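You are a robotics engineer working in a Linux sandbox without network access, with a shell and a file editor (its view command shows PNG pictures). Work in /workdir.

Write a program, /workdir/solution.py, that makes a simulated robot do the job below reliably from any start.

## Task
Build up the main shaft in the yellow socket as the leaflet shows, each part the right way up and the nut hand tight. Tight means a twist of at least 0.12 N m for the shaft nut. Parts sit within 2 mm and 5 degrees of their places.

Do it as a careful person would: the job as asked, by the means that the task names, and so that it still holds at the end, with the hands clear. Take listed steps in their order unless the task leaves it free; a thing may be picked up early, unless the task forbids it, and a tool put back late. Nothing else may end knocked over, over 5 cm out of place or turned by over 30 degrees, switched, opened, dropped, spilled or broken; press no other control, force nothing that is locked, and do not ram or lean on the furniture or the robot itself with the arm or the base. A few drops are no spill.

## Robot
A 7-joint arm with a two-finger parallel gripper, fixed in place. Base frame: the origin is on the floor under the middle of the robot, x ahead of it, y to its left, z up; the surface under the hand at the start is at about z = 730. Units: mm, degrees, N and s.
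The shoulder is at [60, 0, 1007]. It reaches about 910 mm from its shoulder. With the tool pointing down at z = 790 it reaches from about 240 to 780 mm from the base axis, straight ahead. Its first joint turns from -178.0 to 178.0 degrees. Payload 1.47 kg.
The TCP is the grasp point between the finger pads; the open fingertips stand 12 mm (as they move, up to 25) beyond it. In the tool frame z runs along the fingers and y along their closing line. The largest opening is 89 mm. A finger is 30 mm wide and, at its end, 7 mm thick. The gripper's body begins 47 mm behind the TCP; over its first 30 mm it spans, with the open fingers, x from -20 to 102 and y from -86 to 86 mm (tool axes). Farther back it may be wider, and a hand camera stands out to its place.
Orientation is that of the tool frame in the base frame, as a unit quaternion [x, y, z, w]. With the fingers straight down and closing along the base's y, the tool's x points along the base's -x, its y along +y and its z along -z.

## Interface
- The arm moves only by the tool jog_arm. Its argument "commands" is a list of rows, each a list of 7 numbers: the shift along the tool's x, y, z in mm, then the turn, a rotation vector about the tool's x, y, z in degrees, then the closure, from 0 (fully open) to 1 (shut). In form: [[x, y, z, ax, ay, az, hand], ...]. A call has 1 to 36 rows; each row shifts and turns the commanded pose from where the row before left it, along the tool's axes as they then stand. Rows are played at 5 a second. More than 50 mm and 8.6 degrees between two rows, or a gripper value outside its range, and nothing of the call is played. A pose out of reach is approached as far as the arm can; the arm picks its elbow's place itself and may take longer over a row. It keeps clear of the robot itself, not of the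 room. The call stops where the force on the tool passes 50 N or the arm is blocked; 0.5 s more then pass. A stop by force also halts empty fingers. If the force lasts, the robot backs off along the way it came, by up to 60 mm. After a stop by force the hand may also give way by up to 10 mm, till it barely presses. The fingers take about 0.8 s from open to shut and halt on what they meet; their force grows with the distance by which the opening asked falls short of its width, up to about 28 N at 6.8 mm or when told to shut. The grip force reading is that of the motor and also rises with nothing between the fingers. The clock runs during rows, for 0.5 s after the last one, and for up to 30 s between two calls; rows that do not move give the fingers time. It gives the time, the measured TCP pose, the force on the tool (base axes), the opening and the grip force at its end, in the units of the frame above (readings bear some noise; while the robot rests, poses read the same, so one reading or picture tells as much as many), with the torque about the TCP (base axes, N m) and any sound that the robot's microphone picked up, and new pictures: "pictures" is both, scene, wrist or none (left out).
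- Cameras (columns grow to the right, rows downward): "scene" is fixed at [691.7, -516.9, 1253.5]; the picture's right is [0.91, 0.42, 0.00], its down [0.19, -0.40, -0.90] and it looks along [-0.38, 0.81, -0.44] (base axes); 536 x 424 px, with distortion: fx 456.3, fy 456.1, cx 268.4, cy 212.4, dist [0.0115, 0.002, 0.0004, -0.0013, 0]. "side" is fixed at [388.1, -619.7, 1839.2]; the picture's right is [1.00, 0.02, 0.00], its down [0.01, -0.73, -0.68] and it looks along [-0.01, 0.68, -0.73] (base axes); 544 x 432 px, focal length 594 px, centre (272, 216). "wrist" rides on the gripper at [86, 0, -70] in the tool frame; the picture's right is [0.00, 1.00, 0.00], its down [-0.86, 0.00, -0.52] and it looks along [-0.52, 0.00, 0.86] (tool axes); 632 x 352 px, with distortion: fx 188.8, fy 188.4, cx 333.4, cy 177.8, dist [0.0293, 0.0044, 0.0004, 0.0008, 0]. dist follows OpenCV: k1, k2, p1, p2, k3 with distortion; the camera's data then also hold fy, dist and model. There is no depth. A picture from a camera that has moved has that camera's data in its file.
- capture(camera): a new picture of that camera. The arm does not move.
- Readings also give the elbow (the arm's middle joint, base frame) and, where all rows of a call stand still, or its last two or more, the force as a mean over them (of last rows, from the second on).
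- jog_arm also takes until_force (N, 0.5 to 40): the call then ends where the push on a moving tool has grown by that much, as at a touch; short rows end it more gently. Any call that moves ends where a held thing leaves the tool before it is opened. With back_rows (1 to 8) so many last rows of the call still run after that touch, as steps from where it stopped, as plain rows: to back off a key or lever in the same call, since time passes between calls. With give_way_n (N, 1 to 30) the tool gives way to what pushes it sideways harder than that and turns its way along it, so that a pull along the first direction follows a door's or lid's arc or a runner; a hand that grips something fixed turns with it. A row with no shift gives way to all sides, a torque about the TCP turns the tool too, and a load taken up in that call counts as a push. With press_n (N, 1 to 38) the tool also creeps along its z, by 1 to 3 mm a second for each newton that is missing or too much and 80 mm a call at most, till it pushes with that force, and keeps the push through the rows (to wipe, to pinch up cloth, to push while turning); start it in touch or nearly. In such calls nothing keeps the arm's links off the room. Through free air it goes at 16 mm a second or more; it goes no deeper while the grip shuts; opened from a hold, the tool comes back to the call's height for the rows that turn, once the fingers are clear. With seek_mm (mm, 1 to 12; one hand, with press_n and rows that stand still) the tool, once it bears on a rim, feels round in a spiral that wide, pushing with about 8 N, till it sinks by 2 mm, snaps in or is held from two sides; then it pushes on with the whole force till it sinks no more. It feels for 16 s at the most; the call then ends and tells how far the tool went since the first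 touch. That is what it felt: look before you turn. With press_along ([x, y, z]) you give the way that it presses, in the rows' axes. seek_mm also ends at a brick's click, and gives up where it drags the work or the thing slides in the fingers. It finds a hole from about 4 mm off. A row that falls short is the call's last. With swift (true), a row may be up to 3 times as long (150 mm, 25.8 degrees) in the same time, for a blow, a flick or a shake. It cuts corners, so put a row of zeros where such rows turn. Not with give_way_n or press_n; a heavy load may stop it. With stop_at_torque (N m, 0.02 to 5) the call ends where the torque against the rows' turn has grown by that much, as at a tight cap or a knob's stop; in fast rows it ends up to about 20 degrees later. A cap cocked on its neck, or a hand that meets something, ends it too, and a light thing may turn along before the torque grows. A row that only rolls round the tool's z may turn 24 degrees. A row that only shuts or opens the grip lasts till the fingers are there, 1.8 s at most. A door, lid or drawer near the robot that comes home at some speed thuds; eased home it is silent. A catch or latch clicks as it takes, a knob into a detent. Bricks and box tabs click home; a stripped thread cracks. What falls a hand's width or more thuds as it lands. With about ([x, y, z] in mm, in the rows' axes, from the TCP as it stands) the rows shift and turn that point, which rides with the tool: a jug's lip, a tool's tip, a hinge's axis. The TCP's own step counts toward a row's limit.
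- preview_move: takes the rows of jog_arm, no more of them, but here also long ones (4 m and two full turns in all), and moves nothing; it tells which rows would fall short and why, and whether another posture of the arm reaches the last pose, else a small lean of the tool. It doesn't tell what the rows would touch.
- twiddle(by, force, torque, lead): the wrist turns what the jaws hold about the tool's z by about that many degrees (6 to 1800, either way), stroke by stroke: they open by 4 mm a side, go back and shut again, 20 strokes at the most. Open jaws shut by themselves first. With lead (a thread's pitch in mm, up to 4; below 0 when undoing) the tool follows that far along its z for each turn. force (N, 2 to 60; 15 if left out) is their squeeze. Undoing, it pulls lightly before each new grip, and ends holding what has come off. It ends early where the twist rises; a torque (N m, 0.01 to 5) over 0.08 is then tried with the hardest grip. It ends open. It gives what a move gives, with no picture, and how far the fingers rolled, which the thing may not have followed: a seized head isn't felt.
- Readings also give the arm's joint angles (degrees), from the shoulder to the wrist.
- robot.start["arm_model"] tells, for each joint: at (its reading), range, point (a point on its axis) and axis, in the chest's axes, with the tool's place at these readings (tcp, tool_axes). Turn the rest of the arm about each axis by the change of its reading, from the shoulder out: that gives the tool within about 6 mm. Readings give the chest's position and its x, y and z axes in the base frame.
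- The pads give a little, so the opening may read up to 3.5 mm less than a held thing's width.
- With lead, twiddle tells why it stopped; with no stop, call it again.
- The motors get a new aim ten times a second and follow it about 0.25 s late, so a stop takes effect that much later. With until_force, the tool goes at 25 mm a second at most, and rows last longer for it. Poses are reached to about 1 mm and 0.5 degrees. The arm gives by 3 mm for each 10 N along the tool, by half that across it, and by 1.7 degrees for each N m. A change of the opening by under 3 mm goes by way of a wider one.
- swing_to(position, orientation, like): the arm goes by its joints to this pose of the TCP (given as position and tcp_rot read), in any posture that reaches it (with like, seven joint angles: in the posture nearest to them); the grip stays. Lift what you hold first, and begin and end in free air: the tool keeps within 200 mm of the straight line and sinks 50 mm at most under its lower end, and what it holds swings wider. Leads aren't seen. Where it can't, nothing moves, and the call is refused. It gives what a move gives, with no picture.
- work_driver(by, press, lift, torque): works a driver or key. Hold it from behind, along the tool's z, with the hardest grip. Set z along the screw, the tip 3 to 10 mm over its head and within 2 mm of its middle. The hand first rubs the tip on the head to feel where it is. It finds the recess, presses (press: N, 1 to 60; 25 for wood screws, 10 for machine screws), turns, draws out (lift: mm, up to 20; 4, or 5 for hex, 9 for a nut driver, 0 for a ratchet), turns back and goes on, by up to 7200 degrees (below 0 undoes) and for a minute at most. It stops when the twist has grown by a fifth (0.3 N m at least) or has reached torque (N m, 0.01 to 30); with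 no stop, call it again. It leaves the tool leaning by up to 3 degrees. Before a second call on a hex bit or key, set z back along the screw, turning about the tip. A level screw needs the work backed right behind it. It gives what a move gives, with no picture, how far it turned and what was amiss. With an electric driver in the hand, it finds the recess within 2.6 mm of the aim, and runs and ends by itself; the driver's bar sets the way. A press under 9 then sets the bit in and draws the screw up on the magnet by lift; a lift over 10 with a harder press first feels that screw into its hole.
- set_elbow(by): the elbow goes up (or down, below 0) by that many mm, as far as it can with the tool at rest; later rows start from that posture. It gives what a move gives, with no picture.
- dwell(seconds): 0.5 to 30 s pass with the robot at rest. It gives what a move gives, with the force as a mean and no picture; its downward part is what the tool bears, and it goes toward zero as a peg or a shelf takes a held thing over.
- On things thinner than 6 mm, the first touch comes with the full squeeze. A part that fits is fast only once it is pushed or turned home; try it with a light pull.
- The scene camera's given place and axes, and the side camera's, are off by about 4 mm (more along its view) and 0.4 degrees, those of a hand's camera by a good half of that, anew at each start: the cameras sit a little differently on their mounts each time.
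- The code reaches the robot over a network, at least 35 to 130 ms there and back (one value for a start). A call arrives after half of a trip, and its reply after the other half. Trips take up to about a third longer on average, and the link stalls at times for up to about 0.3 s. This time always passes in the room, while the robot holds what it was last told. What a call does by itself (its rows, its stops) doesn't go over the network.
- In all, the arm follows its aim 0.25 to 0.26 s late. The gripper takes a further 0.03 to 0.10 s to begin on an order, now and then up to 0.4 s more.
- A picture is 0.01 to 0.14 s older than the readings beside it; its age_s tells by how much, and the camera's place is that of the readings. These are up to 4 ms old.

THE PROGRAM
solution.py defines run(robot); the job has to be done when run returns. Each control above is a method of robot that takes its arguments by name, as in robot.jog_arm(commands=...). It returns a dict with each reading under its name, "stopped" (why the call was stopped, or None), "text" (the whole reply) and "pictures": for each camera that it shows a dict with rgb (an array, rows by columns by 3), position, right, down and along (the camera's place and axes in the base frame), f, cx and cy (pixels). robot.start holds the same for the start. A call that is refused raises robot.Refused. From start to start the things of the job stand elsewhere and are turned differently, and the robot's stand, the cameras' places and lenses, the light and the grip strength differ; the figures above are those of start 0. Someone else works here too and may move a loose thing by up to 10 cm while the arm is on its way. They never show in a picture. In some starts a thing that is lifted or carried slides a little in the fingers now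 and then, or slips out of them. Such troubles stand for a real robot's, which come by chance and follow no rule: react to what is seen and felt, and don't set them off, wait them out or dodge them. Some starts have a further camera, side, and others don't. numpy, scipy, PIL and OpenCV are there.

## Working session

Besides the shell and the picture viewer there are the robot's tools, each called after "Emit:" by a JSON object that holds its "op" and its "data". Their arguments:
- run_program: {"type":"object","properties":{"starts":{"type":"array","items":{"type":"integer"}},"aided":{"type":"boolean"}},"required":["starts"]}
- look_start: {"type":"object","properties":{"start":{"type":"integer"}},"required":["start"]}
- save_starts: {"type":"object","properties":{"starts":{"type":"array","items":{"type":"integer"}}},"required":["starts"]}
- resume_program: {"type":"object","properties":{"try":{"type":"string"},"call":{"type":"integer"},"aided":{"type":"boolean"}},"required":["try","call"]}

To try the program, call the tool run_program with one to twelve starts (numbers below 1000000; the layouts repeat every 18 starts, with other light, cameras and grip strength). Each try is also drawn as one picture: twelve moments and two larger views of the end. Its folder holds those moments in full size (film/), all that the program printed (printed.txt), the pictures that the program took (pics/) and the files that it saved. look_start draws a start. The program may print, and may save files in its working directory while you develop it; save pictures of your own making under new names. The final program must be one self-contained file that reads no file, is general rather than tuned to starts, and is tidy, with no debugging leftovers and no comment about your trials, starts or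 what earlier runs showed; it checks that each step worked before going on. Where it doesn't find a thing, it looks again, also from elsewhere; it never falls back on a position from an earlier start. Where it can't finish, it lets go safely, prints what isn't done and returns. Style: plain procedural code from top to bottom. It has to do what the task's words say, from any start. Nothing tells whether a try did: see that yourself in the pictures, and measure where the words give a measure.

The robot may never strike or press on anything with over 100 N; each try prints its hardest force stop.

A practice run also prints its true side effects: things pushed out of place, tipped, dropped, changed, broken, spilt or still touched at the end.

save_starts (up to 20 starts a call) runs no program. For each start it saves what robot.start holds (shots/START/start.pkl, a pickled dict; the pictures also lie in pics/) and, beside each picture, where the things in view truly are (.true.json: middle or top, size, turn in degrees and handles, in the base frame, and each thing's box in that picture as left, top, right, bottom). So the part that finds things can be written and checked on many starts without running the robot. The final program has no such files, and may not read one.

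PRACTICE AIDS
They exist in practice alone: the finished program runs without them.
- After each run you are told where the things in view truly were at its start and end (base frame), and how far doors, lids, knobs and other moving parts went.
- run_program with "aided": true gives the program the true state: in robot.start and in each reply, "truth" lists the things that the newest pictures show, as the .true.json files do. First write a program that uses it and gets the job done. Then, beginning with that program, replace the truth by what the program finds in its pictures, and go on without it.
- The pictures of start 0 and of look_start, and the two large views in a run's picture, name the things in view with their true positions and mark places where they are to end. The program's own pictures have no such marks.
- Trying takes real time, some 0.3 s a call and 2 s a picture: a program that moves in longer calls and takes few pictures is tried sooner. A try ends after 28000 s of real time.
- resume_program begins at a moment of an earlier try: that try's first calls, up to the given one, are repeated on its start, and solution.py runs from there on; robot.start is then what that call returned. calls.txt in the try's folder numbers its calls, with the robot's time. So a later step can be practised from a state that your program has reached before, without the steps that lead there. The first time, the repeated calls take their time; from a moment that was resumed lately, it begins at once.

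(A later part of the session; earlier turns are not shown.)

```bash
cd /workdir; cat src/c_survey.py src/d_job.py
```

```text
from b_see import *
# ---------------------------------------------------------------- surveying the bench

def look_over_bench(st, offset):
    """Wrist pictures of the whole mat; `offset` shifts the places they are taken from."""
    right = np.degrees(np.arctan2(st.frame[1, 0], st.frame[0, 0]))
    views = []
    for x, y, turned, lean in ((-50, 90, 180, 0), (-230, 140, 180, 14), (-270, -20, -90, 0), (-90, -20, -90, 0),
                               (90, -20, -90, 0), (270, -20, -90, 0), (230, 140, 0, 14), (50, 90, 0, 0)):
        axes = hand_axes(right + turned, lean)
        point = st.socket + st.frame @ (np.array([x, y, OVER_SHAFT + 80.0]) + offset) - axes @ CAMERA
        approach(st, in_high_reach(st, point), axes, FULL_GAP, pictures='wrist')
        views.append(add_cues(st, wrist_view(st)))
    return views


def find_leaflet(st, grid, stuff):
    """Points on the leaflet's board, which leans back from the longest edge behind the socket."""
    best = (-1.0, None, None)
    for angle in range(-12, 13):
        axes = st.frame @ turn('z', angle)
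        cells = level_grid(st.socket + 150.0 * st.frame[:, 1], (380, 110), 2.0, axes)
        index = ((cells - grid[0, 0]) @ st.frame / 2.0).astype(np.float32)
        values = cv2.remap(stuff.astype(np.float32), index[..., 0], index[..., 1], cv2.INTER_LINEAR)
        pattern = np.full((24, int(LEAFLET[0] / 2) + 20), -1.0, np.float32)
        pattern[4:, 10:-10] = 0.4
        pattern[4:, 30:-30] = 0.3
        scores = cv2.matchTemplate(values, pattern, cv2.TM_CCORR)
        row, column = np.unravel_index(scores.argmax(), scores.shape)
        if scores.max() > best[0]:
            best = (scores.max(), cells[row + 4, column + pattern.shape[1] // 2], axes)
    _, foot, axes = best
    slope = axes @ turn('x', 90.0 - LEAFLET_LEAN)
    middle = foot + slope[:, 1] * LEAFLET[1] / 2
    st.leaflet = SimpleNamespace(foot=foot, axes=axes, middle=middle, slope=slope,
                                 points=level_grid(middle, np.array(LEAFLET) / 2, 6.0, slope).reshape(-1, 3))


def map_fixtures(st, views):
    """Find the mat's extent, the leaflet and the plates that lie on the mat."""
    grid, stuff = map_bench(st, views, PLATE_TOP / 2)
    find_leaflet(st, grid, stuff)
    local = (grid - st.socket) @ st.frame
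    mat = local[cv2.erode(1 - stuff, disc(3)) > 0]
    st.mat = np.percentile(mat[:, :2], (0.2, 99.8), axis=0) + [[-8.0], [8.0]]
    behind = (grid - st.leaflet.foot) @ st.leaflet.axes
    leaflet = (abs(behind[..., 0]) < LEAFLET[0] / 2 + 6.0) & (behind[..., 1] > -6.0)
    within = ((local[..., :2] > st.mat[0] + 4.0) & (local[..., :2] < st.mat[1] - 4.0)).all(-1)
    labels, count = ndimage.label(cv2.morphologyEx(stuff, cv2.MORPH_OPEN, np.ones((25, 25), np.uint8)) * ~leaflet)
    racks = [k for k in range(1, count + 1) if within[labels == k].all() and behind[labels == k][:, 1].max() < 30.0]
    st.rack_cells = np.isin(labels, racks) & ((abs(local[..., :2]) - PLATE).max(-1) > 15.0)
    st.racks = grid[st.rack_cells] + (RACK_TOP - PLATE_TOP / 2) * UP
    st.floor = within & ~leaflet
    st.grid = grid


def things_on_mat(st, views, parts):
    """For each thing on the mat, the best fit of each of these parts, standing upright."""
    grid, stuff = map_bench(st, views, 12.0)
    wide = cv2.morphologyEx(stuff, cv2.MORPH_OPEN, np.ones((25, 25), np.uint8))
    rest = (stuff > 0) & (cv2.dilate(wide, disc(2)) == 0) & st.floor
    things = []
    while len(things) < 25:
        heap = cv2.GaussianBlur(ndimage.binary_fill_holes(rest).astype(np.float32), (0, 0), 6.0)
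        spot = grid[np.unravel_index(heap.argmax(), heap.shape)]
        if heap.max() < 0.15:
            break
        rest &= np.linalg.norm((grid - spot)[..., :2], axis=-1) > 14.0
        chosen = best_views(st, views, spot)
        if chosen:
            fits = {p.name: fit_part(p, at_height(st, spot, p.height / 2), np.eye(3), chosen, 12.0) for p in parts}
            best = best_of(fits.values())
            rest &= np.linalg.norm((grid - best.middle)[..., :2], axis=-1) > best.part.radius + 7.0
            things.append(fits)
    return things


def things_on_racks(st, views, parts):
    """For each thing on a rack's post, the best fit of each of these parts."""
    racks = cv2.erode(st.rack_cells.astype(np.uint8), disc(7)) > 0
    found, cells = [], st.grid[racks]
    while racks.any():
        spot = st.grid[racks][0] + st.frame @ [12.0, 15.0, 0.0]
        racks &= abs((st.grid - spot) @ st.frame)[..., :2].max(-1) > 17.0
        chosen = best_views(st, views, spot)
        if chosen:
            found += [fit_part(p, at_height(st, spot, p.post + p.height / 2), np.eye(3), chosen, 18.0) for p in parts]
    spots = []
    for fit in sorted(found, key=lambda fit: -fit.score):
        on_rack = np.linalg.norm((cells - fit.middle)[:, :2], axis=1).min() < 2.0
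        if on_rack and fit.score > 0.25 and all(np.linalg.norm((fit.middle - spot)[:2]) > 45.0 for spot in spots):
            spots.append(fit.middle)
    return [{p.name: fit_part(p, at_height(st, spot, p.post + p.height / 2), np.eye(3), best_views(st, views, spot), 3.0)
             for p in parts} for spot in spots]


def share_out(st, things, parts):
    """Give each part the thing that suits it, so that all suit best together.
    Things left over keep their best fit, but with no score."""
    for fit in (fit for fits in things for fit in fits.values()):
        fit.score *= 0.7 ** sum(part is fit.part and np.linalg.norm(place - fit.middle) < 6.0 for part, place in st.doubts)
    scores = np.array([[fits[p.name].score for p in parts] for fits in things]).reshape(len(things), len(parts))
    shared = {i: things[i][parts[j].name] for i, j in zip(*linear_sum_assignment(-scores))}
    for i, fits in enumerate(things):
        if i not in shared:
            shared[i] = best_of(fits.values())
            shared[i].score = 0.0
    return list(shared.values())


def survey(st, offset=(0.0, 0.0, 0.0)):
    """Look over the bench and note where the parts are that are still to go on."""
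    st.views = look_over_bench(st, offset)
    if st.leaflet is None:
        map_fixtures(st, st.views)
    racked = [part for part in ORDER[st.done:] if part.post]
    loose = [part for part in ORDER[st.done:] if not part.post]
    st.items = share_out(st, things_on_mat(st, st.views, loose), loose)
    for item in share_out(st, things_on_racks(st, st.views, racked), racked) if racked else []:
        item.on = 'post'
        st.items.append(item)
    note('survey', '; '.join(f'{f.part.name[:9]} {((f.middle - st.socket) @ st.frame)[:2].round()} {f.score:.2f}' for f in st.items))
    keep(st, 'survey')


def noted(st, part):
    """The part as the last survey saw it, if it was plain to see. Steel on a grey rack is faint."""
    items = [item for item in st.items if item.part is part and item.score > (0.28 if part is WASHER else 0.6)]
    return best_of(items) if items else None


def support(st, point):
    """The height of the mat or plate under a point."""
    if (abs((point - st.socket) @ st.frame)[:2] < PLATE).all():
        return PLATE_TOP
    return RACK_TOP if (np.linalg.norm((st.racks - point)[:, :2], axis=1) < 3.0).any() else 0.0


def fit_any_way(st, part, spot, views):
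    """The best fit near `spot` of a part that may lie any way up, or lean on something."""
    flat, tilted = [], []
    for tilt, step in ((0, 360), (180, 360), (15, 60), (165, 60), (32, 45), (148, 45), (60, 30), (120, 30), (90, 15)):
        for direction in range(0, 360, step) if part.sided or tilt <= 90 else []:
            axes = turn('z', direction) @ turn('y', tilt)
            fit = fit_part(part, at_height(st, spot, support(st, spot) + underside(part, axes)), axes, views, 15.0)
            (tilted if tilt % 180 else flat).append(fit)
    tilted = [refine(fit, views) for fit in sorted(tilted, key=lambda fit: -fit.score)[:4]]
    lying = best_of(flat)
    note('    anyway', [round(f.score, 2) for f in flat], [(round(f.score, 2), round(tilt_of(f.axes)), round(f.middle[2] - st.bench)) for f in tilted])
    return best_of([lying] + [fit for fit in tilted if fit.score > lying.score + 0.06
                              and (6.0 < tilt_of(fit.axes) < 174.0 or fit.middle[2] > lying.middle[2] + 6.0)])
from c_survey import *
# ---------------------------------------------------------------- planning where the hand goes

def rim(centre, radius, axes=np.eye(3)):
    angles = np.arange(0.0, 2 * np.pi, 3.0 / radius)
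    return centre + radius * np.c_[np.cos(angles), np.sin(angles)] @ axes[:, :2].T


def obstacles(st, near, but=None):
    """Points on everything round `near` that the hand must keep clear of, except the item `but`."""
    drums = [(26.0, 30.0), (20.0, SEATS[0]), (7.0, SHAFT_TOP)] + [(SHAFT_RADIUS, h) for h in range(60, 165, 10)]
    drums += [(part.radius, seat + part.heights[part.radii == part.radius].max())
              for part, seat in zip(ORDER[:st.done], SEATS)]
    points = [rim(st.socket + height * UP, radius) for radius, height in drums]
    points += [rim(item.middle + item.part.height / 2 * UP, item.part.radius + 0.5) for item in st.items
               if but is None or np.linalg.norm((item.middle - but.middle)[:2]) > 20.0]
    plate = level_grid(st.socket + PLATE_TOP * UP, PLATE, 2.5, st.frame).reshape(-1, 3)
    points += [plate, st.racks, st.leaflet.points]
    for x in (st.mat[0, 0] - 45.0, st.mat[1, 0] + 45.0):      # the work places on either side
        points.append(st.socket + np.linspace([x, st.mat[0, 1], 200.0], [x, 350.0, 200.0], 100) @ st.frame.T)
    points = np.concatenate(points)
    return points[np.linalg.norm((points - near)[:, :2], axis=1) < 150.0 + points[:, 2] - st.bench]


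def wrist_centre(st, pos, axes):
    joint = pos - WRIST[1] * axes[:, 2]
    across = (st.shoulder - joint) - (st.shoulder - joint) @ axes[:, 2] * axes[:, 2]
    return joint + WRIST[0] * across / np.linalg.norm(across)


def clearance(st, points, pos, axes, grip, gap):
    """The room left to a hand that comes along its z to this pose and shuts from `gap` to `grip`.
    The hand is a set of boxes: (x from, x to, y from, y to, z to), the same on either side."""
    tip = fingertip(grip)
    boxes = np.array([(-16, 16, grip / 2, gap / 2 + 8, tip), (-16, 16, grip / 2, gap / 2 + 14, tip - 12),
                      (-16, 16, grip / 2, gap / 2 + 30, -12), (-16, 16, 14, 52 + 0.38 * gap, -35),
                      (-21, 28, -50, 50, -PALM), (-38, 38, -45, 45, -100), (-47, 47, -47, 47, -140),
                      (-56, 0, -18, 18, -82), (0, 109, -20, 20, -58)])
    local = (points - pos) @ axes
    x, y, z = local[(local[:, 2] < -5.0) | (abs(local[:, :2]) < (40.0, gap / 2 + 40.0)).all(1)].T[:, :, None]
    outside = np.stack([np.maximum(boxes[:, 0] - x, x - boxes[:, 1]),
                        np.maximum(boxes[:, 2] - abs(y), abs(y) - boxes[:, 3]), z - boxes[:, 4]])
    room = np.linalg.norm(np.maximum(outside, 0.0), axis=0) + np.minimum(outside.max(0), 0.0)
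    room[:, :2] *= 2.0                           # the fingertips are placed more exactly than the rest
    over_bench = pos[2] - st.bench + boxes[4:, :2] * axes[2, 0] + boxes[4:, 4:] * axes[2, 2]
    wrist = wrist_centre(st, pos, axes)
    round_wrist = min(np.linalg.norm(points - wrist, axis=1).min(initial=200.0), wrist[2] - st.bench) - 60.0
    return min(room.min(initial=100.0), over_bench.min(), round_wrist)


def forearm_roll(st, pos, axes):
    """How far the forearm must roll for a pose, with the elbow up."""
    arm = wrist_centre(st, pos, axes) - st.shoulder
    span = np.linalg.norm(arm)
    bend = np.arccos(np.clip((span ** 2 + ARM[1] ** 2 - ARM[0] ** 2) / (2 * span * ARM[1]), -1.0, 1.0))
    forearm = turn('z', np.degrees(np.arctan2(arm[1], arm[0]))) @ turn('y', np.degrees(bend - np.arcsin(arm[2] / span)))
    return np.degrees(np.arctan2(abs(axes[:, 2] @ forearm[:, 1]), -axes[:, 2] @ forearm[:, 2]))


def arm_room(st, pos, axes, back=0.0):
    """The reach that the arm has to spare at a pose and on the way to it by a stop `back` before it.
    There is none where the arm would contort, or where it was stopped before."""
    if abs(wrist_angle(st, pos, heading_of(axes))) > WRIST_RANGE or forearm_roll(st, pos, axes) > 65.0 or any(
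            np.linalg.norm(pos - p) < 20.0 and angle_between(axes, a) < 16.0 for p, a in st.blocked):
        return -np.inf
    way = [pos] + [way_out(st, p, axes)[-1][0] for p in (pos, pos - back * axes[:, 2])]
    return sum(ARM) - max(np.linalg.norm(wrist_centre(st, p, axes) - st.shoulder) for p in way)


def square_lean(item, heading):
    """The lean at which a hand at this heading points down along the part's own axis."""
    up = item.axes[:, 2]
    return np.degrees(np.arctan2(-up @ turn('z', heading)[:, 0], up[2]))


def grip_position(st, item, axes, offset):
    """Where the TCP goes so that the pads cover the part's widest band with their lowest corner
    clear of what it lies on. The part comes to lie `offset` off the middle of the pads."""
    part = item.part
    band = part.heights[part.radii == part.radius].mean()
    centre = item.middle + (band - part.height / 2) * item.axes[:, 2]
    lift = {'post': -5.0, 'shaft': min(1.5, band - 4.5), 'bench': 1.5 if part.height > 8.0 else -0.3}[item.on]
    corner = max(item.middle[2] - underside(part, item.axes) + lift, centre[2] - 16.0)
    if item.on == 'shaft':                       # the pads are to bring it to the middle as they shut
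        centre = centre - (centre - st.socket) @ axes[:, 1] * axes[:, 1]
        corner = max(corner, st.bench + SEATS[st.done] + lift)
    lean = np.radians(lean_of(axes))
    inset = min(max(centre[2] - corner, 4.0) / np.tan(2.0 * abs(lean) + 1e-6), 15.0 * np.cos(lean))
    aside = offset + np.sign(lean) * (15.0 * np.cos(lean) - inset)
    tip = np.array([centre[0], centre[1], corner + 15.0 * abs(np.sin(lean))]) + aside * np.cross(axes[:, 1], UP)
    return tip - fingertip(part.grip) * axes[:, 2]


def grip_headings(item):
    """The headings at which the closing line can cross the part squarely."""
    if 8.0 < tilt_of(item.axes) < 172.0 and item.on != 'shaft':
        return np.degrees(np.arctan2(item.axes[1, 2], item.axes[0, 2])) + np.array([0.0, 180.0])
    return np.arange(0.0, 360.0, 10.0) if item.flats is None else item.flats


def plan_grip(st, item, headings, back=0.0):
    """The plainest grip that leaves the hand room, that the arm can take, and that lets it turn
    a fallen part upright. With `back`, the hand is to stop that far short of the grip."""
    points = obstacles(st, item.middle, item)
    leans = PAST_SHAFT if item.on == 'shaft' else (0, 9, -9, 18, -18, 27, -27, 35, -35, 42, -45, -55)
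    choices = [(0.25 * abs(lean - leans[0]) + 0.3 * abs(offset) + 0.5 * (11.0 - wider), lean, offset, wider)
               for lean in leans for offset in ((0, 6, -6) if abs(lean) < 20 else (0,)) for wider in (11.0, 6.0)]
    best = None
    for cost, lean, offset, wider in sorted(choices):
        if best and best.merit > 12.0 - cost:
            break
        for heading in headings:
            axes = hand_axes(heading, lean)
            pos = grip_position(st, item, axes, offset) - back * axes[:, 2]
            gap = FULL_GAP if back or item.on == 'shaft' else 2 * item.part.radius + wider
            reach = arm_room(st, pos, axes, 0.0 if back else LOOK_BACK)
            if reach < -3.0:
                continue
            room = min(reach, clearance(st, points, pos, axes, item.part.grip, gap))
            askew = 0.0 if back else max(abs(wrap(lean - square_lean(item, heading))) - 42.0, 0.0)
            if item.on == 'shaft':               # the pads square up only a tilt along their closing line
                askew = 0.8 * abs(square_lean(item, heading))
            merit = (min(3.0 * room - 8.0, room, 11.0 + 0.03 * room) + 0.03 * min(reach - 60.0, 0.0) - cost
                     - 0.5 * askew - 0.005 * abs(wrist_angle(st, pos, heading)))
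            if room > -3.0 and (best is None or merit > best.merit) and (
                    abs(lean) < 30 or within_reach(st, travel(st, pos, axes))):
                best = SimpleNamespace(merit=merit, room=room, pos=pos, axes=axes, offset=offset, gap=gap)
    note('  plan', best and (round(best.merit), round(best.room), round(heading_of(best.axes)), round(lean_of(best.axes)), best.offset, best.gap))
    return best


def free_spots(st, room):
    """Places on the mat in front of the leaflet with this much room all round."""
    spots = st.grid[::10, ::10][st.floor[::10, ::10]] * [1, 1, 0] + st.bench * UP
    local = (spots - st.socket) @ st.frame
    spots = spots[(local[:, :2] > st.mat[0] + 70.0).all(1) & (local[:, :2] < (st.mat[1, 0] - 70.0, 60.0)).all(1)]
    return [spot for spot in spots
            if np.linalg.norm((obstacles(st, spot) - spot)[:, :2], axis=1).min(initial=200.0) > room]


def plan_set_down(st, held):
    """A pose that leaves the held part on a free spot as near upright as the hand can turn it, so
    that it stands or can be tipped the right way up; failing that, as it lay. Gives (position, axes, drop)."""
    spots = [spot for room in (75.0, 55.0, 40.0) for spot in sorted(
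        free_spots(st, room), key=lambda spot: np.linalg.norm(spot - st.socket + 110.0 * st.frame[:, 1]))[:24:3]]
    around = [obstacles(st, spot) for spot in spots]
    choices = [(abs(wrap(lean - held.level)) + 2.0 * drop, lean, drop)
               for lean in np.r_[np.clip(held.level, -62.0, 42.0), -62.0:43.0:6.5] for drop in (0.0, 6.0, 14.0)
               if abs(wrap(lean - held.level)) < 115.0]
    for _, lean, drop in sorted(choices)[:16] + [(0.0, lean_of(st.aim_axes), 14.0)]:
        for spot, points in zip(spots, around):
            for heading in heading_of(st.aim_axes) + np.array([0, 30, -30, 60, -60, 90, -90, 120, -120, 150, -150, 180]):
                axes = hand_axes(heading, lean)
                pos = spot + (underside(held.part, axes @ held.axes) + drop) * UP - axes @ held.middle
                if (arm_room(st, pos, axes) > 10.0 and clearance(st, points, pos, axes, held.gap, held.gap + 20.0) > 7.0
                        and within_reach(st, travel(st, pos, axes))):
                    return pos, axes, drop
    raise GiveUp('there is no free place to set a part down')


def low_way(st, held):
    """Poses that keep the held part just above the other things up to a free spot near the shaft."""
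    axes = st.aim_axes
    start = st.aim + 42.0 * axes[:, 2] / axes[2, 2]
    spots = [spot + (start[2] - st.bench) * UP for spot in free_spots(st, held.part.radius + 15.0)]
    spots.sort(key=lambda spot: np.linalg.norm(spot - start) + 3.0 * np.linalg.norm((spot - st.socket)[:2]))
    for spot in spots[:40:2]:
        if all(clearance(st, obstacles(st, p), p, axes, 0.0, held.gap) > 12.0 and arm_room(st, p, axes) > 0.0
               for p in np.linspace(start, spot, 16)[1:]):
            return [(start, axes), (spot, axes)]
    return [(start, axes)]
```

```bash
cd /workdir; cat src/e_run.py src/z_debug.py
```

```text
from d_job import *
# ---------------------------------------------------------------- looking closely

def examine(st, part, spot):
    """Look at a spot closely from several sides; gives the part as it lies there, or None."""
    probe = make_item(part, at_height(st, spot, support(st, spot) + part.height / 2), np.eye(3), 0.0)
    views = []
    for heading in bearing(st, spot) + np.array([-45.0, -135.0, 135.0, 45.0]):
        plan = plan_grip(st, probe, heading + np.arange(-40.0, 41.0, 20.0), back=65.0)
        if plan and plan.room > 8.0 and approach(st, plan.pos, plan.axes, FULL_GAP, pictures='wrist'):
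            views.append(add_cues(st, wrist_view(st)))
    if not views:
        return None
    keep(st, 'examine', views, part=part.name, middle=spot)
    item = fit_any_way(st, part, spot, views)
    item = fit_any_way(st, part, item.middle, views)
    note('  examine', part.name, len(views), (item.middle - st.socket) @ st.frame, 'tilt', tilt_of(item.axes), item.score)
    if not part.sided and item.axes[2, 2] < 0:
        item.axes = item.axes @ turn('x', 180.0)
    return item if item.score > (0.4 if part is WASHER else 0.55) else None


def seat_of(st, part):
    return st.socket + (SEATS[st.done] + part.height / 2) * UP


def changed_share(st, view, item):
    """How much of the item's outline looks different in a side view from how it looked before."""
    part = item.part
    across = np.cross(UP, view.pos - st.socket)
    half = np.ceil(0.3 * part.height + 4.0)
    points = (at_height(st, st.socket, item.middle[2] - st.bench) + np.arange(-half, half + 1.0)[:, None, None] * UP
              + np.arange(-part.radius, part.radius)[:, None] * across / np.linalg.norm(across))
    gain = np.median(st.before.rgb / (view.rgb + 1.0), (0, 1))
    then, now = (np.log(cv2.GaussianBlur(sample(v, v.rgb, points)[0], (0, 0), 0.7) * g + 15.0)
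                 for v, g in ((st.before, 1.0), (view, gain)))
    near = np.ones((5, 5), np.uint8)
    beyond = [np.maximum(a - cv2.dilate(b, near), cv2.erode(b, near) - a) for a, b in ((then, now), (now, then))]
    return (np.max(beyond, (0, 3)) > 0.09).mean()


def look_before(st, part):
    """Choose a pose that sees the part's seat from the side, and note how the shaft looks from there."""
    probe = make_item(part, seat_of(st, part), np.eye(3), 0.0, 'shaft')
    for attempt in range(4):
        plan = plan_grip(st, probe, np.arange(0.0, 360.0, 10.0), back=45.0)
        if plan is None:
            break
        if approach(st, plan.pos, plan.axes, FULL_GAP, pictures='wrist'):
            st.side, st.before = plan, wrist_view(st)
            return
        st.blocked.append((plan.pos, plan.axes))
    raise GiveUp('the shaft cannot be seen from the side')


def look_at_shaft(st, part):
    """The part as it lies round the shaft, with whether it is in its seat; None if it is not there."""
    seat = seat_of(st, part)
    point = at_height(st, seat, np.clip(SEATS[st.done] + part.height + 75.0, SHAFT_TOP - PALM + 15.0, OVER_SHAFT))
    views = []
    for pos, axes in ((point, hand_axes(heading_of(st.side.axes))), (st.side.pos, st.side.axes)):
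        approach(st, pos, axes, FULL_GAP, pictures='wrist')
        views.append(add_cues(st, wrist_view(st)))
    keep(st, 'seat', views + [st.before], part=part.name)
    play_room = max(part.bore - SHAFT_RADIUS, 0.0) // 1.5 * 1.5
    level = [fit_part(part, seat + rise * UP, np.eye(3), views, play_room)
             for rise in np.arange(-1.0, SHAFT_TOP + 1.0 - SEATS[st.done])]
    cocked = [[fit_part(part, seat + rise * UP, turn('z', way) @ turn('y', tilt), views, play_room)
               for rise in np.arange(3.0, 16.0, 2.0) for way in range(0, 360, 30)] for tilt in (13.0, 26.0) if play_room]
    item = best_of(refine(best_of(fits), views) for fits in [level] + cocked)
    home = best_of(fit_part(part, seat + rise * UP, np.eye(3), views, 0.0) for rise in (-1.0, 0.0, 1.0))
    note('  seat', part.name, 'home', home.middle - seat, home.score, 'best', item.middle - seat, item.score, 'tilt', tilt_of(item.axes), 'change', changed_share(st, views[1], item))
    if home.score > item.score - 0.05 - 0.03 * min(st.regrips, 2) or (item.middle - seat)[2] < 2.0:
        item = home
    if changed_share(st, views[1], item) < 0.22:
        return None
    item.on, item.seated = 'shaft', item is home
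    if part is NUT:
        item.flats = nut_flats(views[0], item)
    return item


def search(st, part):
    """Find a part that is not where it was noted. Once it has been handled, it may lie any way up."""
    for offset in ((0.0, 0.0, 0.0), (35.0, 25.0, 45.0)):
        survey(st, offset)
        if noted(st, part) and not st.handled:
            return noted(st, part)
        on_mat = [item.middle for item in st.items if item.on == 'bench' and (item.part is part or item.score < 0.7)]
        on_plates = [spot for spot in st.grid[::14, ::14].reshape(-1, 3)
                     if support(st, spot) and np.linalg.norm((spot - st.socket)[:2]) > 30.0]
        for spots in (on_mat, on_plates):
            fits = [fit_any_way(st, part, spot, views) for spot in spots for views in [best_views(st, st.views, spot)] if views]
            fits = [fit for fit in fits if all(np.linalg.norm((fit.middle - item.middle)[:2]) > 8.0 for item in st.items
                                               if item.part is not part and item.score > 0.7)]
            for fit in sorted(fits, key=lambda fit: -fit.score)[:2]:
                item = examine(st, part, fit.middle) if fit.score > 0.35 else None
                if item:
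                    return item
    raise GiveUp(f'the {part.name} was not found')


# ---------------------------------------------------------------- taking and leaving a part

def still_there(st, item):
    """Match the part again in the picture at hand, and correct its place."""
    view = add_cues(st, wrist_view(st))
    fit = fit_part(item.part, item.middle, item.axes, [view], 9.0)
    note('  look', item.part.name, (fit.middle - item.middle)[:2], fit.score, 'at', (fit.middle - st.socket) @ st.frame)
    keep(st, 'look', [view], part=item.part.name, middle=fit.middle)
    if fit.score < 0.6 * item.score:
        return False
    item.middle = fit.middle
    if item.part is NUT:
        item.flats = nut_flats(view, item)
    return True


def pick(st, item):
    """Grip the part where it lies; gives how it sits in the hand, or None if it is not there."""
    part = item.part
    for attempt in range(5):
        plan = plan_grip(st, item, grip_headings(item))
        if plan is None:
            raise GiveUp(f'the {part.name} lies where the hand cannot grip it')
        axes = plan.axes
        if approach(st, plan.pos - LOOK_BACK * axes[:, 2], axes, plan.gap, pictures='wrist'):
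            if item.on != 'shaft' and not still_there(st, item):
                return None
            if abs(wrap(grip_headings(item) - heading_of(axes))).min() > 6.0:
                continue
            pos = grip_position(st, item, axes, plan.offset)
            move(st, [(pos - 36.0 * axes[:, 2], axes)], step=25.0, rest=1)
            if feel_way(st, pos) < max(2.5, 0.3 * part.height):
                break
            note('  descent', st.pos - pos, st.reply['text'])
        st.blocked.append((plan.pos, axes))
    else:
        return None
    middle, part_axes = (item.middle - st.pos) @ st.axes * [1, 0, 1], st.axes.T @ item.axes
    work_fingers(st, 0.0)
    note('  grip', part.name, st.gap, 'err', (st.pos - pos) @ axes, 'F', st.reply['wrist_force'])
    if not -1.1 < st.gap - part.grip < (4.5 if part is NUT or item.on == 'shaft' else 1.1):
        work_fingers(st, plan.gap)
        return None
    st.items = [other for other in st.items if np.linalg.norm((other.middle - item.middle)[:2]) > 20.0]
    st.held = SimpleNamespace(part=part, middle=middle, axes=part_axes, gap=st.gap,
                              level=wrap(lean_of(axes) - square_lean(item, heading_of(axes))))
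    return st.held


def holding(st):
    """Whether the part is still between the pads."""
    if st.held and abs(st.gap - st.held.gap) > 6.0:
        note('  LOST', (st.pos - st.socket) @ st.frame, st.reply['text'])
        st.held = None
    return st.held is not None


def let_go(st):
    if holding(st):
        work_fingers(st, 2 * st.held.part.radius + 12.0)
    st.held = None


def tip_over(st):
    """With the held part on its rim, draw it along the mat so that it turns in the pads towards upright."""
    up = st.axes @ st.held.axes[:, 2]
    goal = st.aim - st.held.part.radius * up * [1, 1, 0] / np.hypot(up[0], up[1])
    move(st, [(goal, st.aim_axes)], step=1.0, press_n=7.0, press_along=(-UP @ st.aim_axes).tolist())
    take_readings(st, st.reply, restart=True)
    note('  tip over', st.pos - goal, st.reply['text'])


def set_down(st):
    """Leave the held part on a free spot of the mat; gives that spot, or None if it fell on the way."""
    held = st.held
    for attempt in range(4):
        pos, axes, drop = plan_set_down(st, held)
        note('  set down', (pos - st.socket) @ st.frame, heading_of(axes), lean_of(axes), 'level', held.level, 'drop', drop)
        there = approach(st, pos + 25.0 * UP, axes)
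        if there:
            feel_way(st, pos - (0.0 if drop else 5.0) * UP)
        if not holding(st):
            return None
        if there:
            break
        st.blocked.append((pos, axes))
    if there and 55.0 < tilt_of(axes @ held.axes) < 118.0:
        tip_over(st)
    let_go(st)
    return st.pos + axes @ held.middle


# ---------------------------------------------------------------- putting it on the shaft

def over_shaft(st, axes, bottom):
    """Where the TCP is when the held part is round the shaft with its underside at this height."""
    return st.socket + (bottom + st.held.part.height / 2) * UP - axes @ st.held.middle


def held_bottom(st):
    return (st.pos + st.axes @ st.held.middle - st.socket)[2] - st.held.part.height / 2


def carry(st):
    """Bring the held part upright over the shaft; True if it is there and still held."""
    heading = heading_of(st.aim_axes)
    roll = wrist_angle(st, st.socket, heading)
    axes = hand_axes(heading + roll - np.clip(roll, -130.0, 130.0), st.held.level)
    hover = over_shaft(st, axes, SHAFT_TOP + 14.0)
    move(st, low_way(st, st.held))
    for attempt in range(3):
        if not holding(st):
            return False
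        poses = travel(st, at_height(st, hover, OVER_SHAFT), axes)
        if move(st, poses + [(hover, axes)], rest=1):
            return holding(st)
        note('  carry', st.pos, st.gap, st.reply['text'])
    return False


def lower(st, aside=0.0):
    """Lower the held part round the shaft, to its seat or till the palm nears the shaft's tip."""
    axes, lowest = st.aim_axes, SEATS[st.done] - 3.0
    if lean_of(axes) < 30.0:
        lowest = max(lowest, SHAFT_TOP - st.held.part.height / 2 + (st.held.middle[2] + PALM - 4.5) / axes[2, 2])
    goal = over_shaft(st, axes, lowest) + aside
    move(st, [(goal * [1, 1, 0] + st.aim[2] * UP, axes)], step=10.0, rest=1)
    feel_way(st, goal)
    note('  lower', st.held.part.name, 'bottom', held_bottom(st), 'goal', lowest, 'e', (st.pos + st.axes @ st.held.middle - st.socket)[:2], st.gap)
    return held_bottom(st)


def thread_on(st):
    """Get the part over the shaft's tip, feeling round for the bore if it stands on the tip."""
    along, across = np.cross(st.aim_axes[:, 1], UP), st.aim_axes[:, 1]
    tries = [a * along + b * across for a, b in ((0, 0), (1.5, 0), (-1.5, 0), (0, 1.5), (0, -1.5), (3.5, 0), (-3.5, 0))]
    depths = []
    for aside in tries:
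        depths.append(lower(st, aside))
        if not holding(st) or depths[-1] < SHAFT_TOP - 3.5:
            return True
        shift(st, (max(depths) + 5.0 - depths[-1]) * UP, step=10.0)
    if holding(st) and np.ptp(depths) > 3.5:     # it hangs lower in the fingers, and one try did go in
        shift(st, 8.0 * UP, step=10.0)
        return lower(st, tries[np.argmin(depths)]) < min(depths) + 1.5
    return not holding(st)


def centre_up(st):
    """A part with a wide bore falls unguided, so it must hang true over its seat."""
    for attempt in range(4):
        if not holding(st) or st.held.part.bore < SHAFT_RADIUS + 2.0:
            break
        error = (st.pos + st.axes @ st.held.middle - st.socket) * [1, 1, 0]
        if np.linalg.norm(error) < 0.4:
            break
        note('    centre', error[:2])
        shift(st, -error, rest=1)


def ease_home(st):
    """Lift a part that hung up till it is free, set it upright and take it down to its seat,
    feeling round for the way in if it stops short."""
    held = st.held
    tilt = np.radians(tilt_of(st.axes @ held.axes))
    shift(st, (4.0 + held.part.radius * np.sin(tilt)) * UP, step=3.0, rest=2)
    note('  lifted', st.gap, st.reply['wrist_force'], st.reply['moment'], 'level', held.level)
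    axes = hand_axes(heading_of(st.aim_axes), np.clip(held.level, 35.0, 50.0))
    move(st, [(over_shaft(st, axes, held_bottom(st)), axes)], step=3.0)
    if not holding(st) or lower(st) < SEATS[st.done] + 5.5 or not holding(st):
        return
    stopped_at = st.pos
    play(st, [[0.0] * 6 + [st.closure]] * 4, press_n=10.0, seek_mm=4.0, press_along=(-UP @ axes).tolist())
    take_readings(st, st.reply, restart=True)
    note('  seek', held_bottom(st), (st.pos + st.axes @ st.held.middle - st.socket)[:2], st.reply['text'])
    if st.pos[2] > stopped_at[2] - 2.0:
        move(st, [(stopped_at + UP, axes)], step=2.0, rest=1)


def put_on(st, part, item):
    """Take one part to the shaft and down it; gives the part as it lies afterwards, if that is known."""
    if not pick(st, item):
        note('MISSED', part.name, st.gap)
        st.doubts.append((part, item.middle))
        return look_at_shaft(st, part) if item.on == 'shaft' else None
    st.handled = True
    if item.on == 'shaft':
        note('REGRIP', part.name)
        st.regrips += 1
        ease_home(st)
    elif -36.0 < st.held.level < 36.0 and carry(st) and thread_on(st):
        centre_up(st)
    elif holding(st):
        spot = set_down(st)
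        return None if spot is None else examine(st, part, spot)
    let_go(st)
    return look_at_shaft(st, part)


def twiddle(st, by):
    reply = st.robot.twiddle(by=by, force=20, torque=HAND_TIGHT, lead=np.copysign(PITCH, by))
    take_readings(st, reply, restart=True)
    set_gap(st, st.gap)
    note('  twiddle', st.pos - st.socket, reply['text'])
    return reply


def run_nut_down(st, nut, undo_first):
    """Turn the nut from straight above; True if it got hand tight."""
    bottom = min(nut.middle[2] - st.bench - NUT.height / 2, THREAD_START)
    point = at_height(st, st.socket, bottom + 2.0 + fingertip(NUT.grip))
    heading = min(nut.flats, key=lambda heading: abs(wrist_angle(st, point, heading)))
    approach(st, point + 16.0 * UP, hand_axes(heading), 2 * NUT.radius + 14.0)
    feel_way(st, point)
    if undo_first:
        twiddle(st, -400)
    return any('torque asked' in twiddle(st, 1000)['text'] for _ in range(4))


def install(st, part):
    """See one part into its seat, and the nut tight there."""
    look_before(st, part)
    item, tight = noted(st, part), False
    st.handled, st.regrips = False, 0
    for attempt in range(14):
        item = item or search(st, part)
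        if item.on == 'shaft' and item.seated and (tight or part is not NUT):
            return
        if item.on == 'shaft' and part is NUT:
            tight = run_nut_down(st, item, undo_first=tight)
            item = look_at_shaft(st, part)
        else:
            item = put_on(st, part, item)
    raise GiveUp(f'the {part.name} could not be seated')


# ---------------------------------------------------------------- the job

def withdraw(st):
    """Leave nothing in the hand, and take the hand clear."""
    try:
        if holding(st):
            set_down(st)
    except (GiveUp, st.robot.Refused):
        feel_way(st, at_height(st, st.aim, 0.0))
        let_go(st)
    move(st, way_out(st, st.aim, st.aim_axes))
    set_gap(st, FULL_GAP)
    shift(st, 30.0 * UP)


def run(robot):
    st = begin(robot)
    try:
        measure_socket(st, spot_socket(st))
        note('socket', st.socket, st.mount, st.frame[:, 1])
        survey(st)
        for part in ORDER:
            note('PART', st.done + 2, part.name, 'clock', st.reply['clock'])
            install(st, part)
            st.done += 1
        print('The main shaft is built up and its nut is hand tight.')
    except (GiveUp, robot.Refused) as reason:
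        print(f'Stopped: {reason}. Not done:', '; '.join(part.name for part in ORDER[st.done:]))
    withdraw(st)
    note('END', st.reply['clock'])
import numpy as np
import pickle
LOG = []


def note(*words):
    def short(w):
        if isinstance(w, (np.ndarray, float, np.floating)):
            return np.round(w, 2).tolist() if np.ndim(w) else round(float(w), 2)
        if isinstance(w, dict):
            return {k: short(v) for k, v in w.items()}
        if isinstance(w, str) and w.startswith('clock:'):
            return ' / '.join(l for l in w.split('\n') if not l.startswith(('position', 'tcp_rot', 'elbow', 'chest', 'gripper_f', 'joints allow', 'mean f')))
        return w
    if words:
        print(*[short(w) for w in words], file=open('log.txt', 'a'), flush=True)
        if str(words[0]).strip() in ('LOST', 'approach failed', 'descent', 'carry', 'REGRIP', 'MISSED', 'END'):
            print(' '.join(str(short(w)) for w in words)[:110])


def keep(st, name, views=None, **more):
    pickle.dump(dict(views=[v.raw for v in (views or st.views)], socket=st.socket, frame=st.frame, mount=st.mount, bench=st.bench,
                     pos=st.pos, axes=st.axes, done=st.done, items=[(i.part.name, i.middle) for i in st.items], **more),
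                open(f'{len(LOG):03d}_{name}.pkl', 'wb'))
    LOG.append(name)
```

```bash
cd /workdir; ls -lt --time-style=full-iso runs | head -20; ls runs/028* ; ls dev; cat dev/x8.py; cat dev/x6.py; cat dev/ed.py
```

```text
total 324
drwxr-xr-x 4 agent agent 4096 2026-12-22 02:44:24.966777527 +0000 028_start21
drwxr-xr-x 4 agent agent 4096 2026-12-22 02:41:59.178772503 +0000 028_start24
drwxr-xr-x 4 agent agent 4096 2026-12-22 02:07:34.394701341 +0000 027_start35
drwxr-xr-x 4 agent agent 4096 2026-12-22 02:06:03.194698198 +0000 027_start27
drwxr-xr-x 4 agent agent 4096 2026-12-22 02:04:43.902695465 +0000 027_start26
drwxr-xr-x 4 agent agent 4096 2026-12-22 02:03:57.826693877 +0000 027_start28
drwxr-xr-x 4 agent agent 4096 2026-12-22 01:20:42.894604445 +0000 026_start26
drwxr-xr-x 4 agent agent 4096 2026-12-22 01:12:51.622588202 +0000 025_start26
drwxr-xr-x 4 agent agent 4096 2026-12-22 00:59:27.418560486 +0000 025_start35
drwxr-xr-x 4 agent agent 4096 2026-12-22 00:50:40.914542340 +0000 025_start27
drwxr-xr-x 4 agent agent 4096 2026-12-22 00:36:31.538513067 +0000 024_start25
drwxr-xr-x 4 agent agent 4096 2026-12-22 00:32:17.610504316 +0000 024_start24
drwxr-xr-x 4 agent agent 4096 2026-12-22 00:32:10.334504065 +0000 024_start23
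drwxr-xr-x 4 agent agent 4096 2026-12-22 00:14:58.842468515 +0000 023_start2
drwxr-xr-x 4 agent agent 4096 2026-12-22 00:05:39.682449244 +0000 023_start17
drwxr-xr-x 4 agent agent 4096 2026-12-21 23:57:01.954431401 +0000 023_start13
drwxr-xr-x 4 agent agent 4096 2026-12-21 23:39:47.022395733 +0000 022_start14
drwxr-xr-x 4 agent agent 4096 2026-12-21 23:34:25.906384666 +0000 022_start13
drwxr-xr-x 4 agent agent 4096 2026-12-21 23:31:34.054378743 +0000 022_start10
runs/028_start21:
000_survey.pkl
001_look.pkl
002_examine.pkl
003_look.pkl
004_examine.pkl
005_look.pkl
006_examine.pkl
007_look.pkl
008_examine.pkl
009_look.pkl
010_examine.pkl
011_look.pkl
012_examine.pkl
013_look.pkl
014_examine.pkl
015_look.pkl
016_examine.pkl
017_look.pkl
018_examine.pkl
019_look.pkl
020_examine.pkl
021_look.pkl
022_examine.pkl
023_look.pkl
024_examine.pkl
025_look.pkl
026_examine.pkl
027_look.pkl
028_examine.pkl
029_look.pkl
030_look.pkl
031_examine.pkl
032_look.pkl
033_look.pkl
034_examine.pkl
035_look.pkl
036_examine.pkl
037_look.pkl
038_look.pkl
039_examine.pkl
040_look.pkl
041_examine.pkl
calls.txt
film
film.png
log.txt
pics
printed.txt
solution.py

runs/028_start24:
000_survey.pkl
001_look.pkl
002_examine.pkl
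003_look.pkl
004_examine.pkl
005_look.pkl
006_look.pkl
007_examine.pkl
008_look.pkl
009_examine.pkl
010_look.pkl
011_examine.pkl
012_look.pkl
013_examine.pkl
014_look.pkl
015_examine.pkl
016_look.pkl
017_examine.pkl
018_look.pkl
019_examine.pkl
020_look.pkl
021_examine.pkl
022_look.pkl
023_examine.pkl
024_look.pkl
025_look.pkl
026_examine.pkl
027_look.pkl
028_examine.pkl
029_look.pkl
030_look.pkl
031_examine.pkl
032_look.pkl
033_examine.pkl
034_look.pkl
035_examine.pkl
calls.txt
film
film.png
log.txt
pics
printed.txt
solution.py
__pycache__
ed.py
exp.py
geo.py
loose.pkl
mot.py
om.py
show.sh
sv.py
t1.py
t10.py
t11.py
t12.py
t13.py
t14.py
t15.py
t16.py
t17.py
t18.py
t19.py
t2.py
t20.py
t21.py
t22.py
t23.py
t24.py
t25.py
t26.py
t27.py
t28.py
t3.py
t4.py
t5.py
t6.py
t7.py
t8.py
t9.py
x1.py
x5.py
x6.py
x7.py
x8.py
def run(robot):
    st = begin(robot)
    measure_socket(st, spot_socket(st))
    survey(st)
    st.regrips = 0
    for part in (RING_DOWN, TAPER, LARGE_DOG, RING_UP, SMALL_DOG):
      try:
        item = noted(st, part)
        pick(st, item)
        move(st, low_way(st, st.held))
        spot = set_down(st)
        item = examine(st, part, spot)
        print('##', part.name, 'laid', item and round(tilt_of(item.axes)))
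        for phase in ('over', 'back'):
            for k in range(3):
                if item is None: break
                sense = turn('x', 180.0) if phase == 'over' else np.eye(3)
                item.axes = item.axes @ sense
                if tilt_of(item.axes) < 20: item.axes = item.axes @ sense; break
                real = part
                if phase == 'over':
                    item.part = make_part(part.name, part.bore, [(r, part.height - h) for r, h in zip(part.radii[::-1], part.heights[::-1])], part.grip, part.brass, part.post)
                if not pick(st, item): print('miss', st.gap); item = examine(st, part, item.middle); continue
                print('   level', round(st.held.level), 'lean', round(lean_of(st.axes)))
                spot = set_down(st)
                item = spot is not None and examine(st, part, spot) or None
                print('##', part.name, phase, item and round(tilt_of(item.axes)))
        if item: st.items.append(item)
      except GiveUp as e:
        print('gave up', e); let_go(st)
    withdraw(st)
_centre_up = centre_up
def centre_up(st):
    _centre_up(st)
    if holding(st) and st.held.part.bore > SHAFT_RADIUS + 2.0:
        a = st.reply['clock'] * 7.0
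        shift(st, 2.0 * np.array([np.cos(a), np.sin(a), 0.0]), rest=1)
def sub(f,a,b,n=1):
    f='/workdir/src/'+{'a':'a_base','b':'b_see','c':'c_survey','d':'d_job','e':'e_run','z':'z_debug'}[f]+'.py'
    t=open(f).read(); assert t.count(a)>=1,(f,a); open(f,'w').write(t.replace(a,b,n))
def cut(f,a,b,new):
    f='/workdir/src/'+{'a':'a_base','b':'b_see','c':'c_survey','d':'d_job','e':'e_run','z':'z_debug'}[f]+'.py'
    t=open(f).read(); i=t.index(a); j=t.index(b,i+1) if b else len(t); open(f,'w').write(t[:i]+new+t[j:])
```

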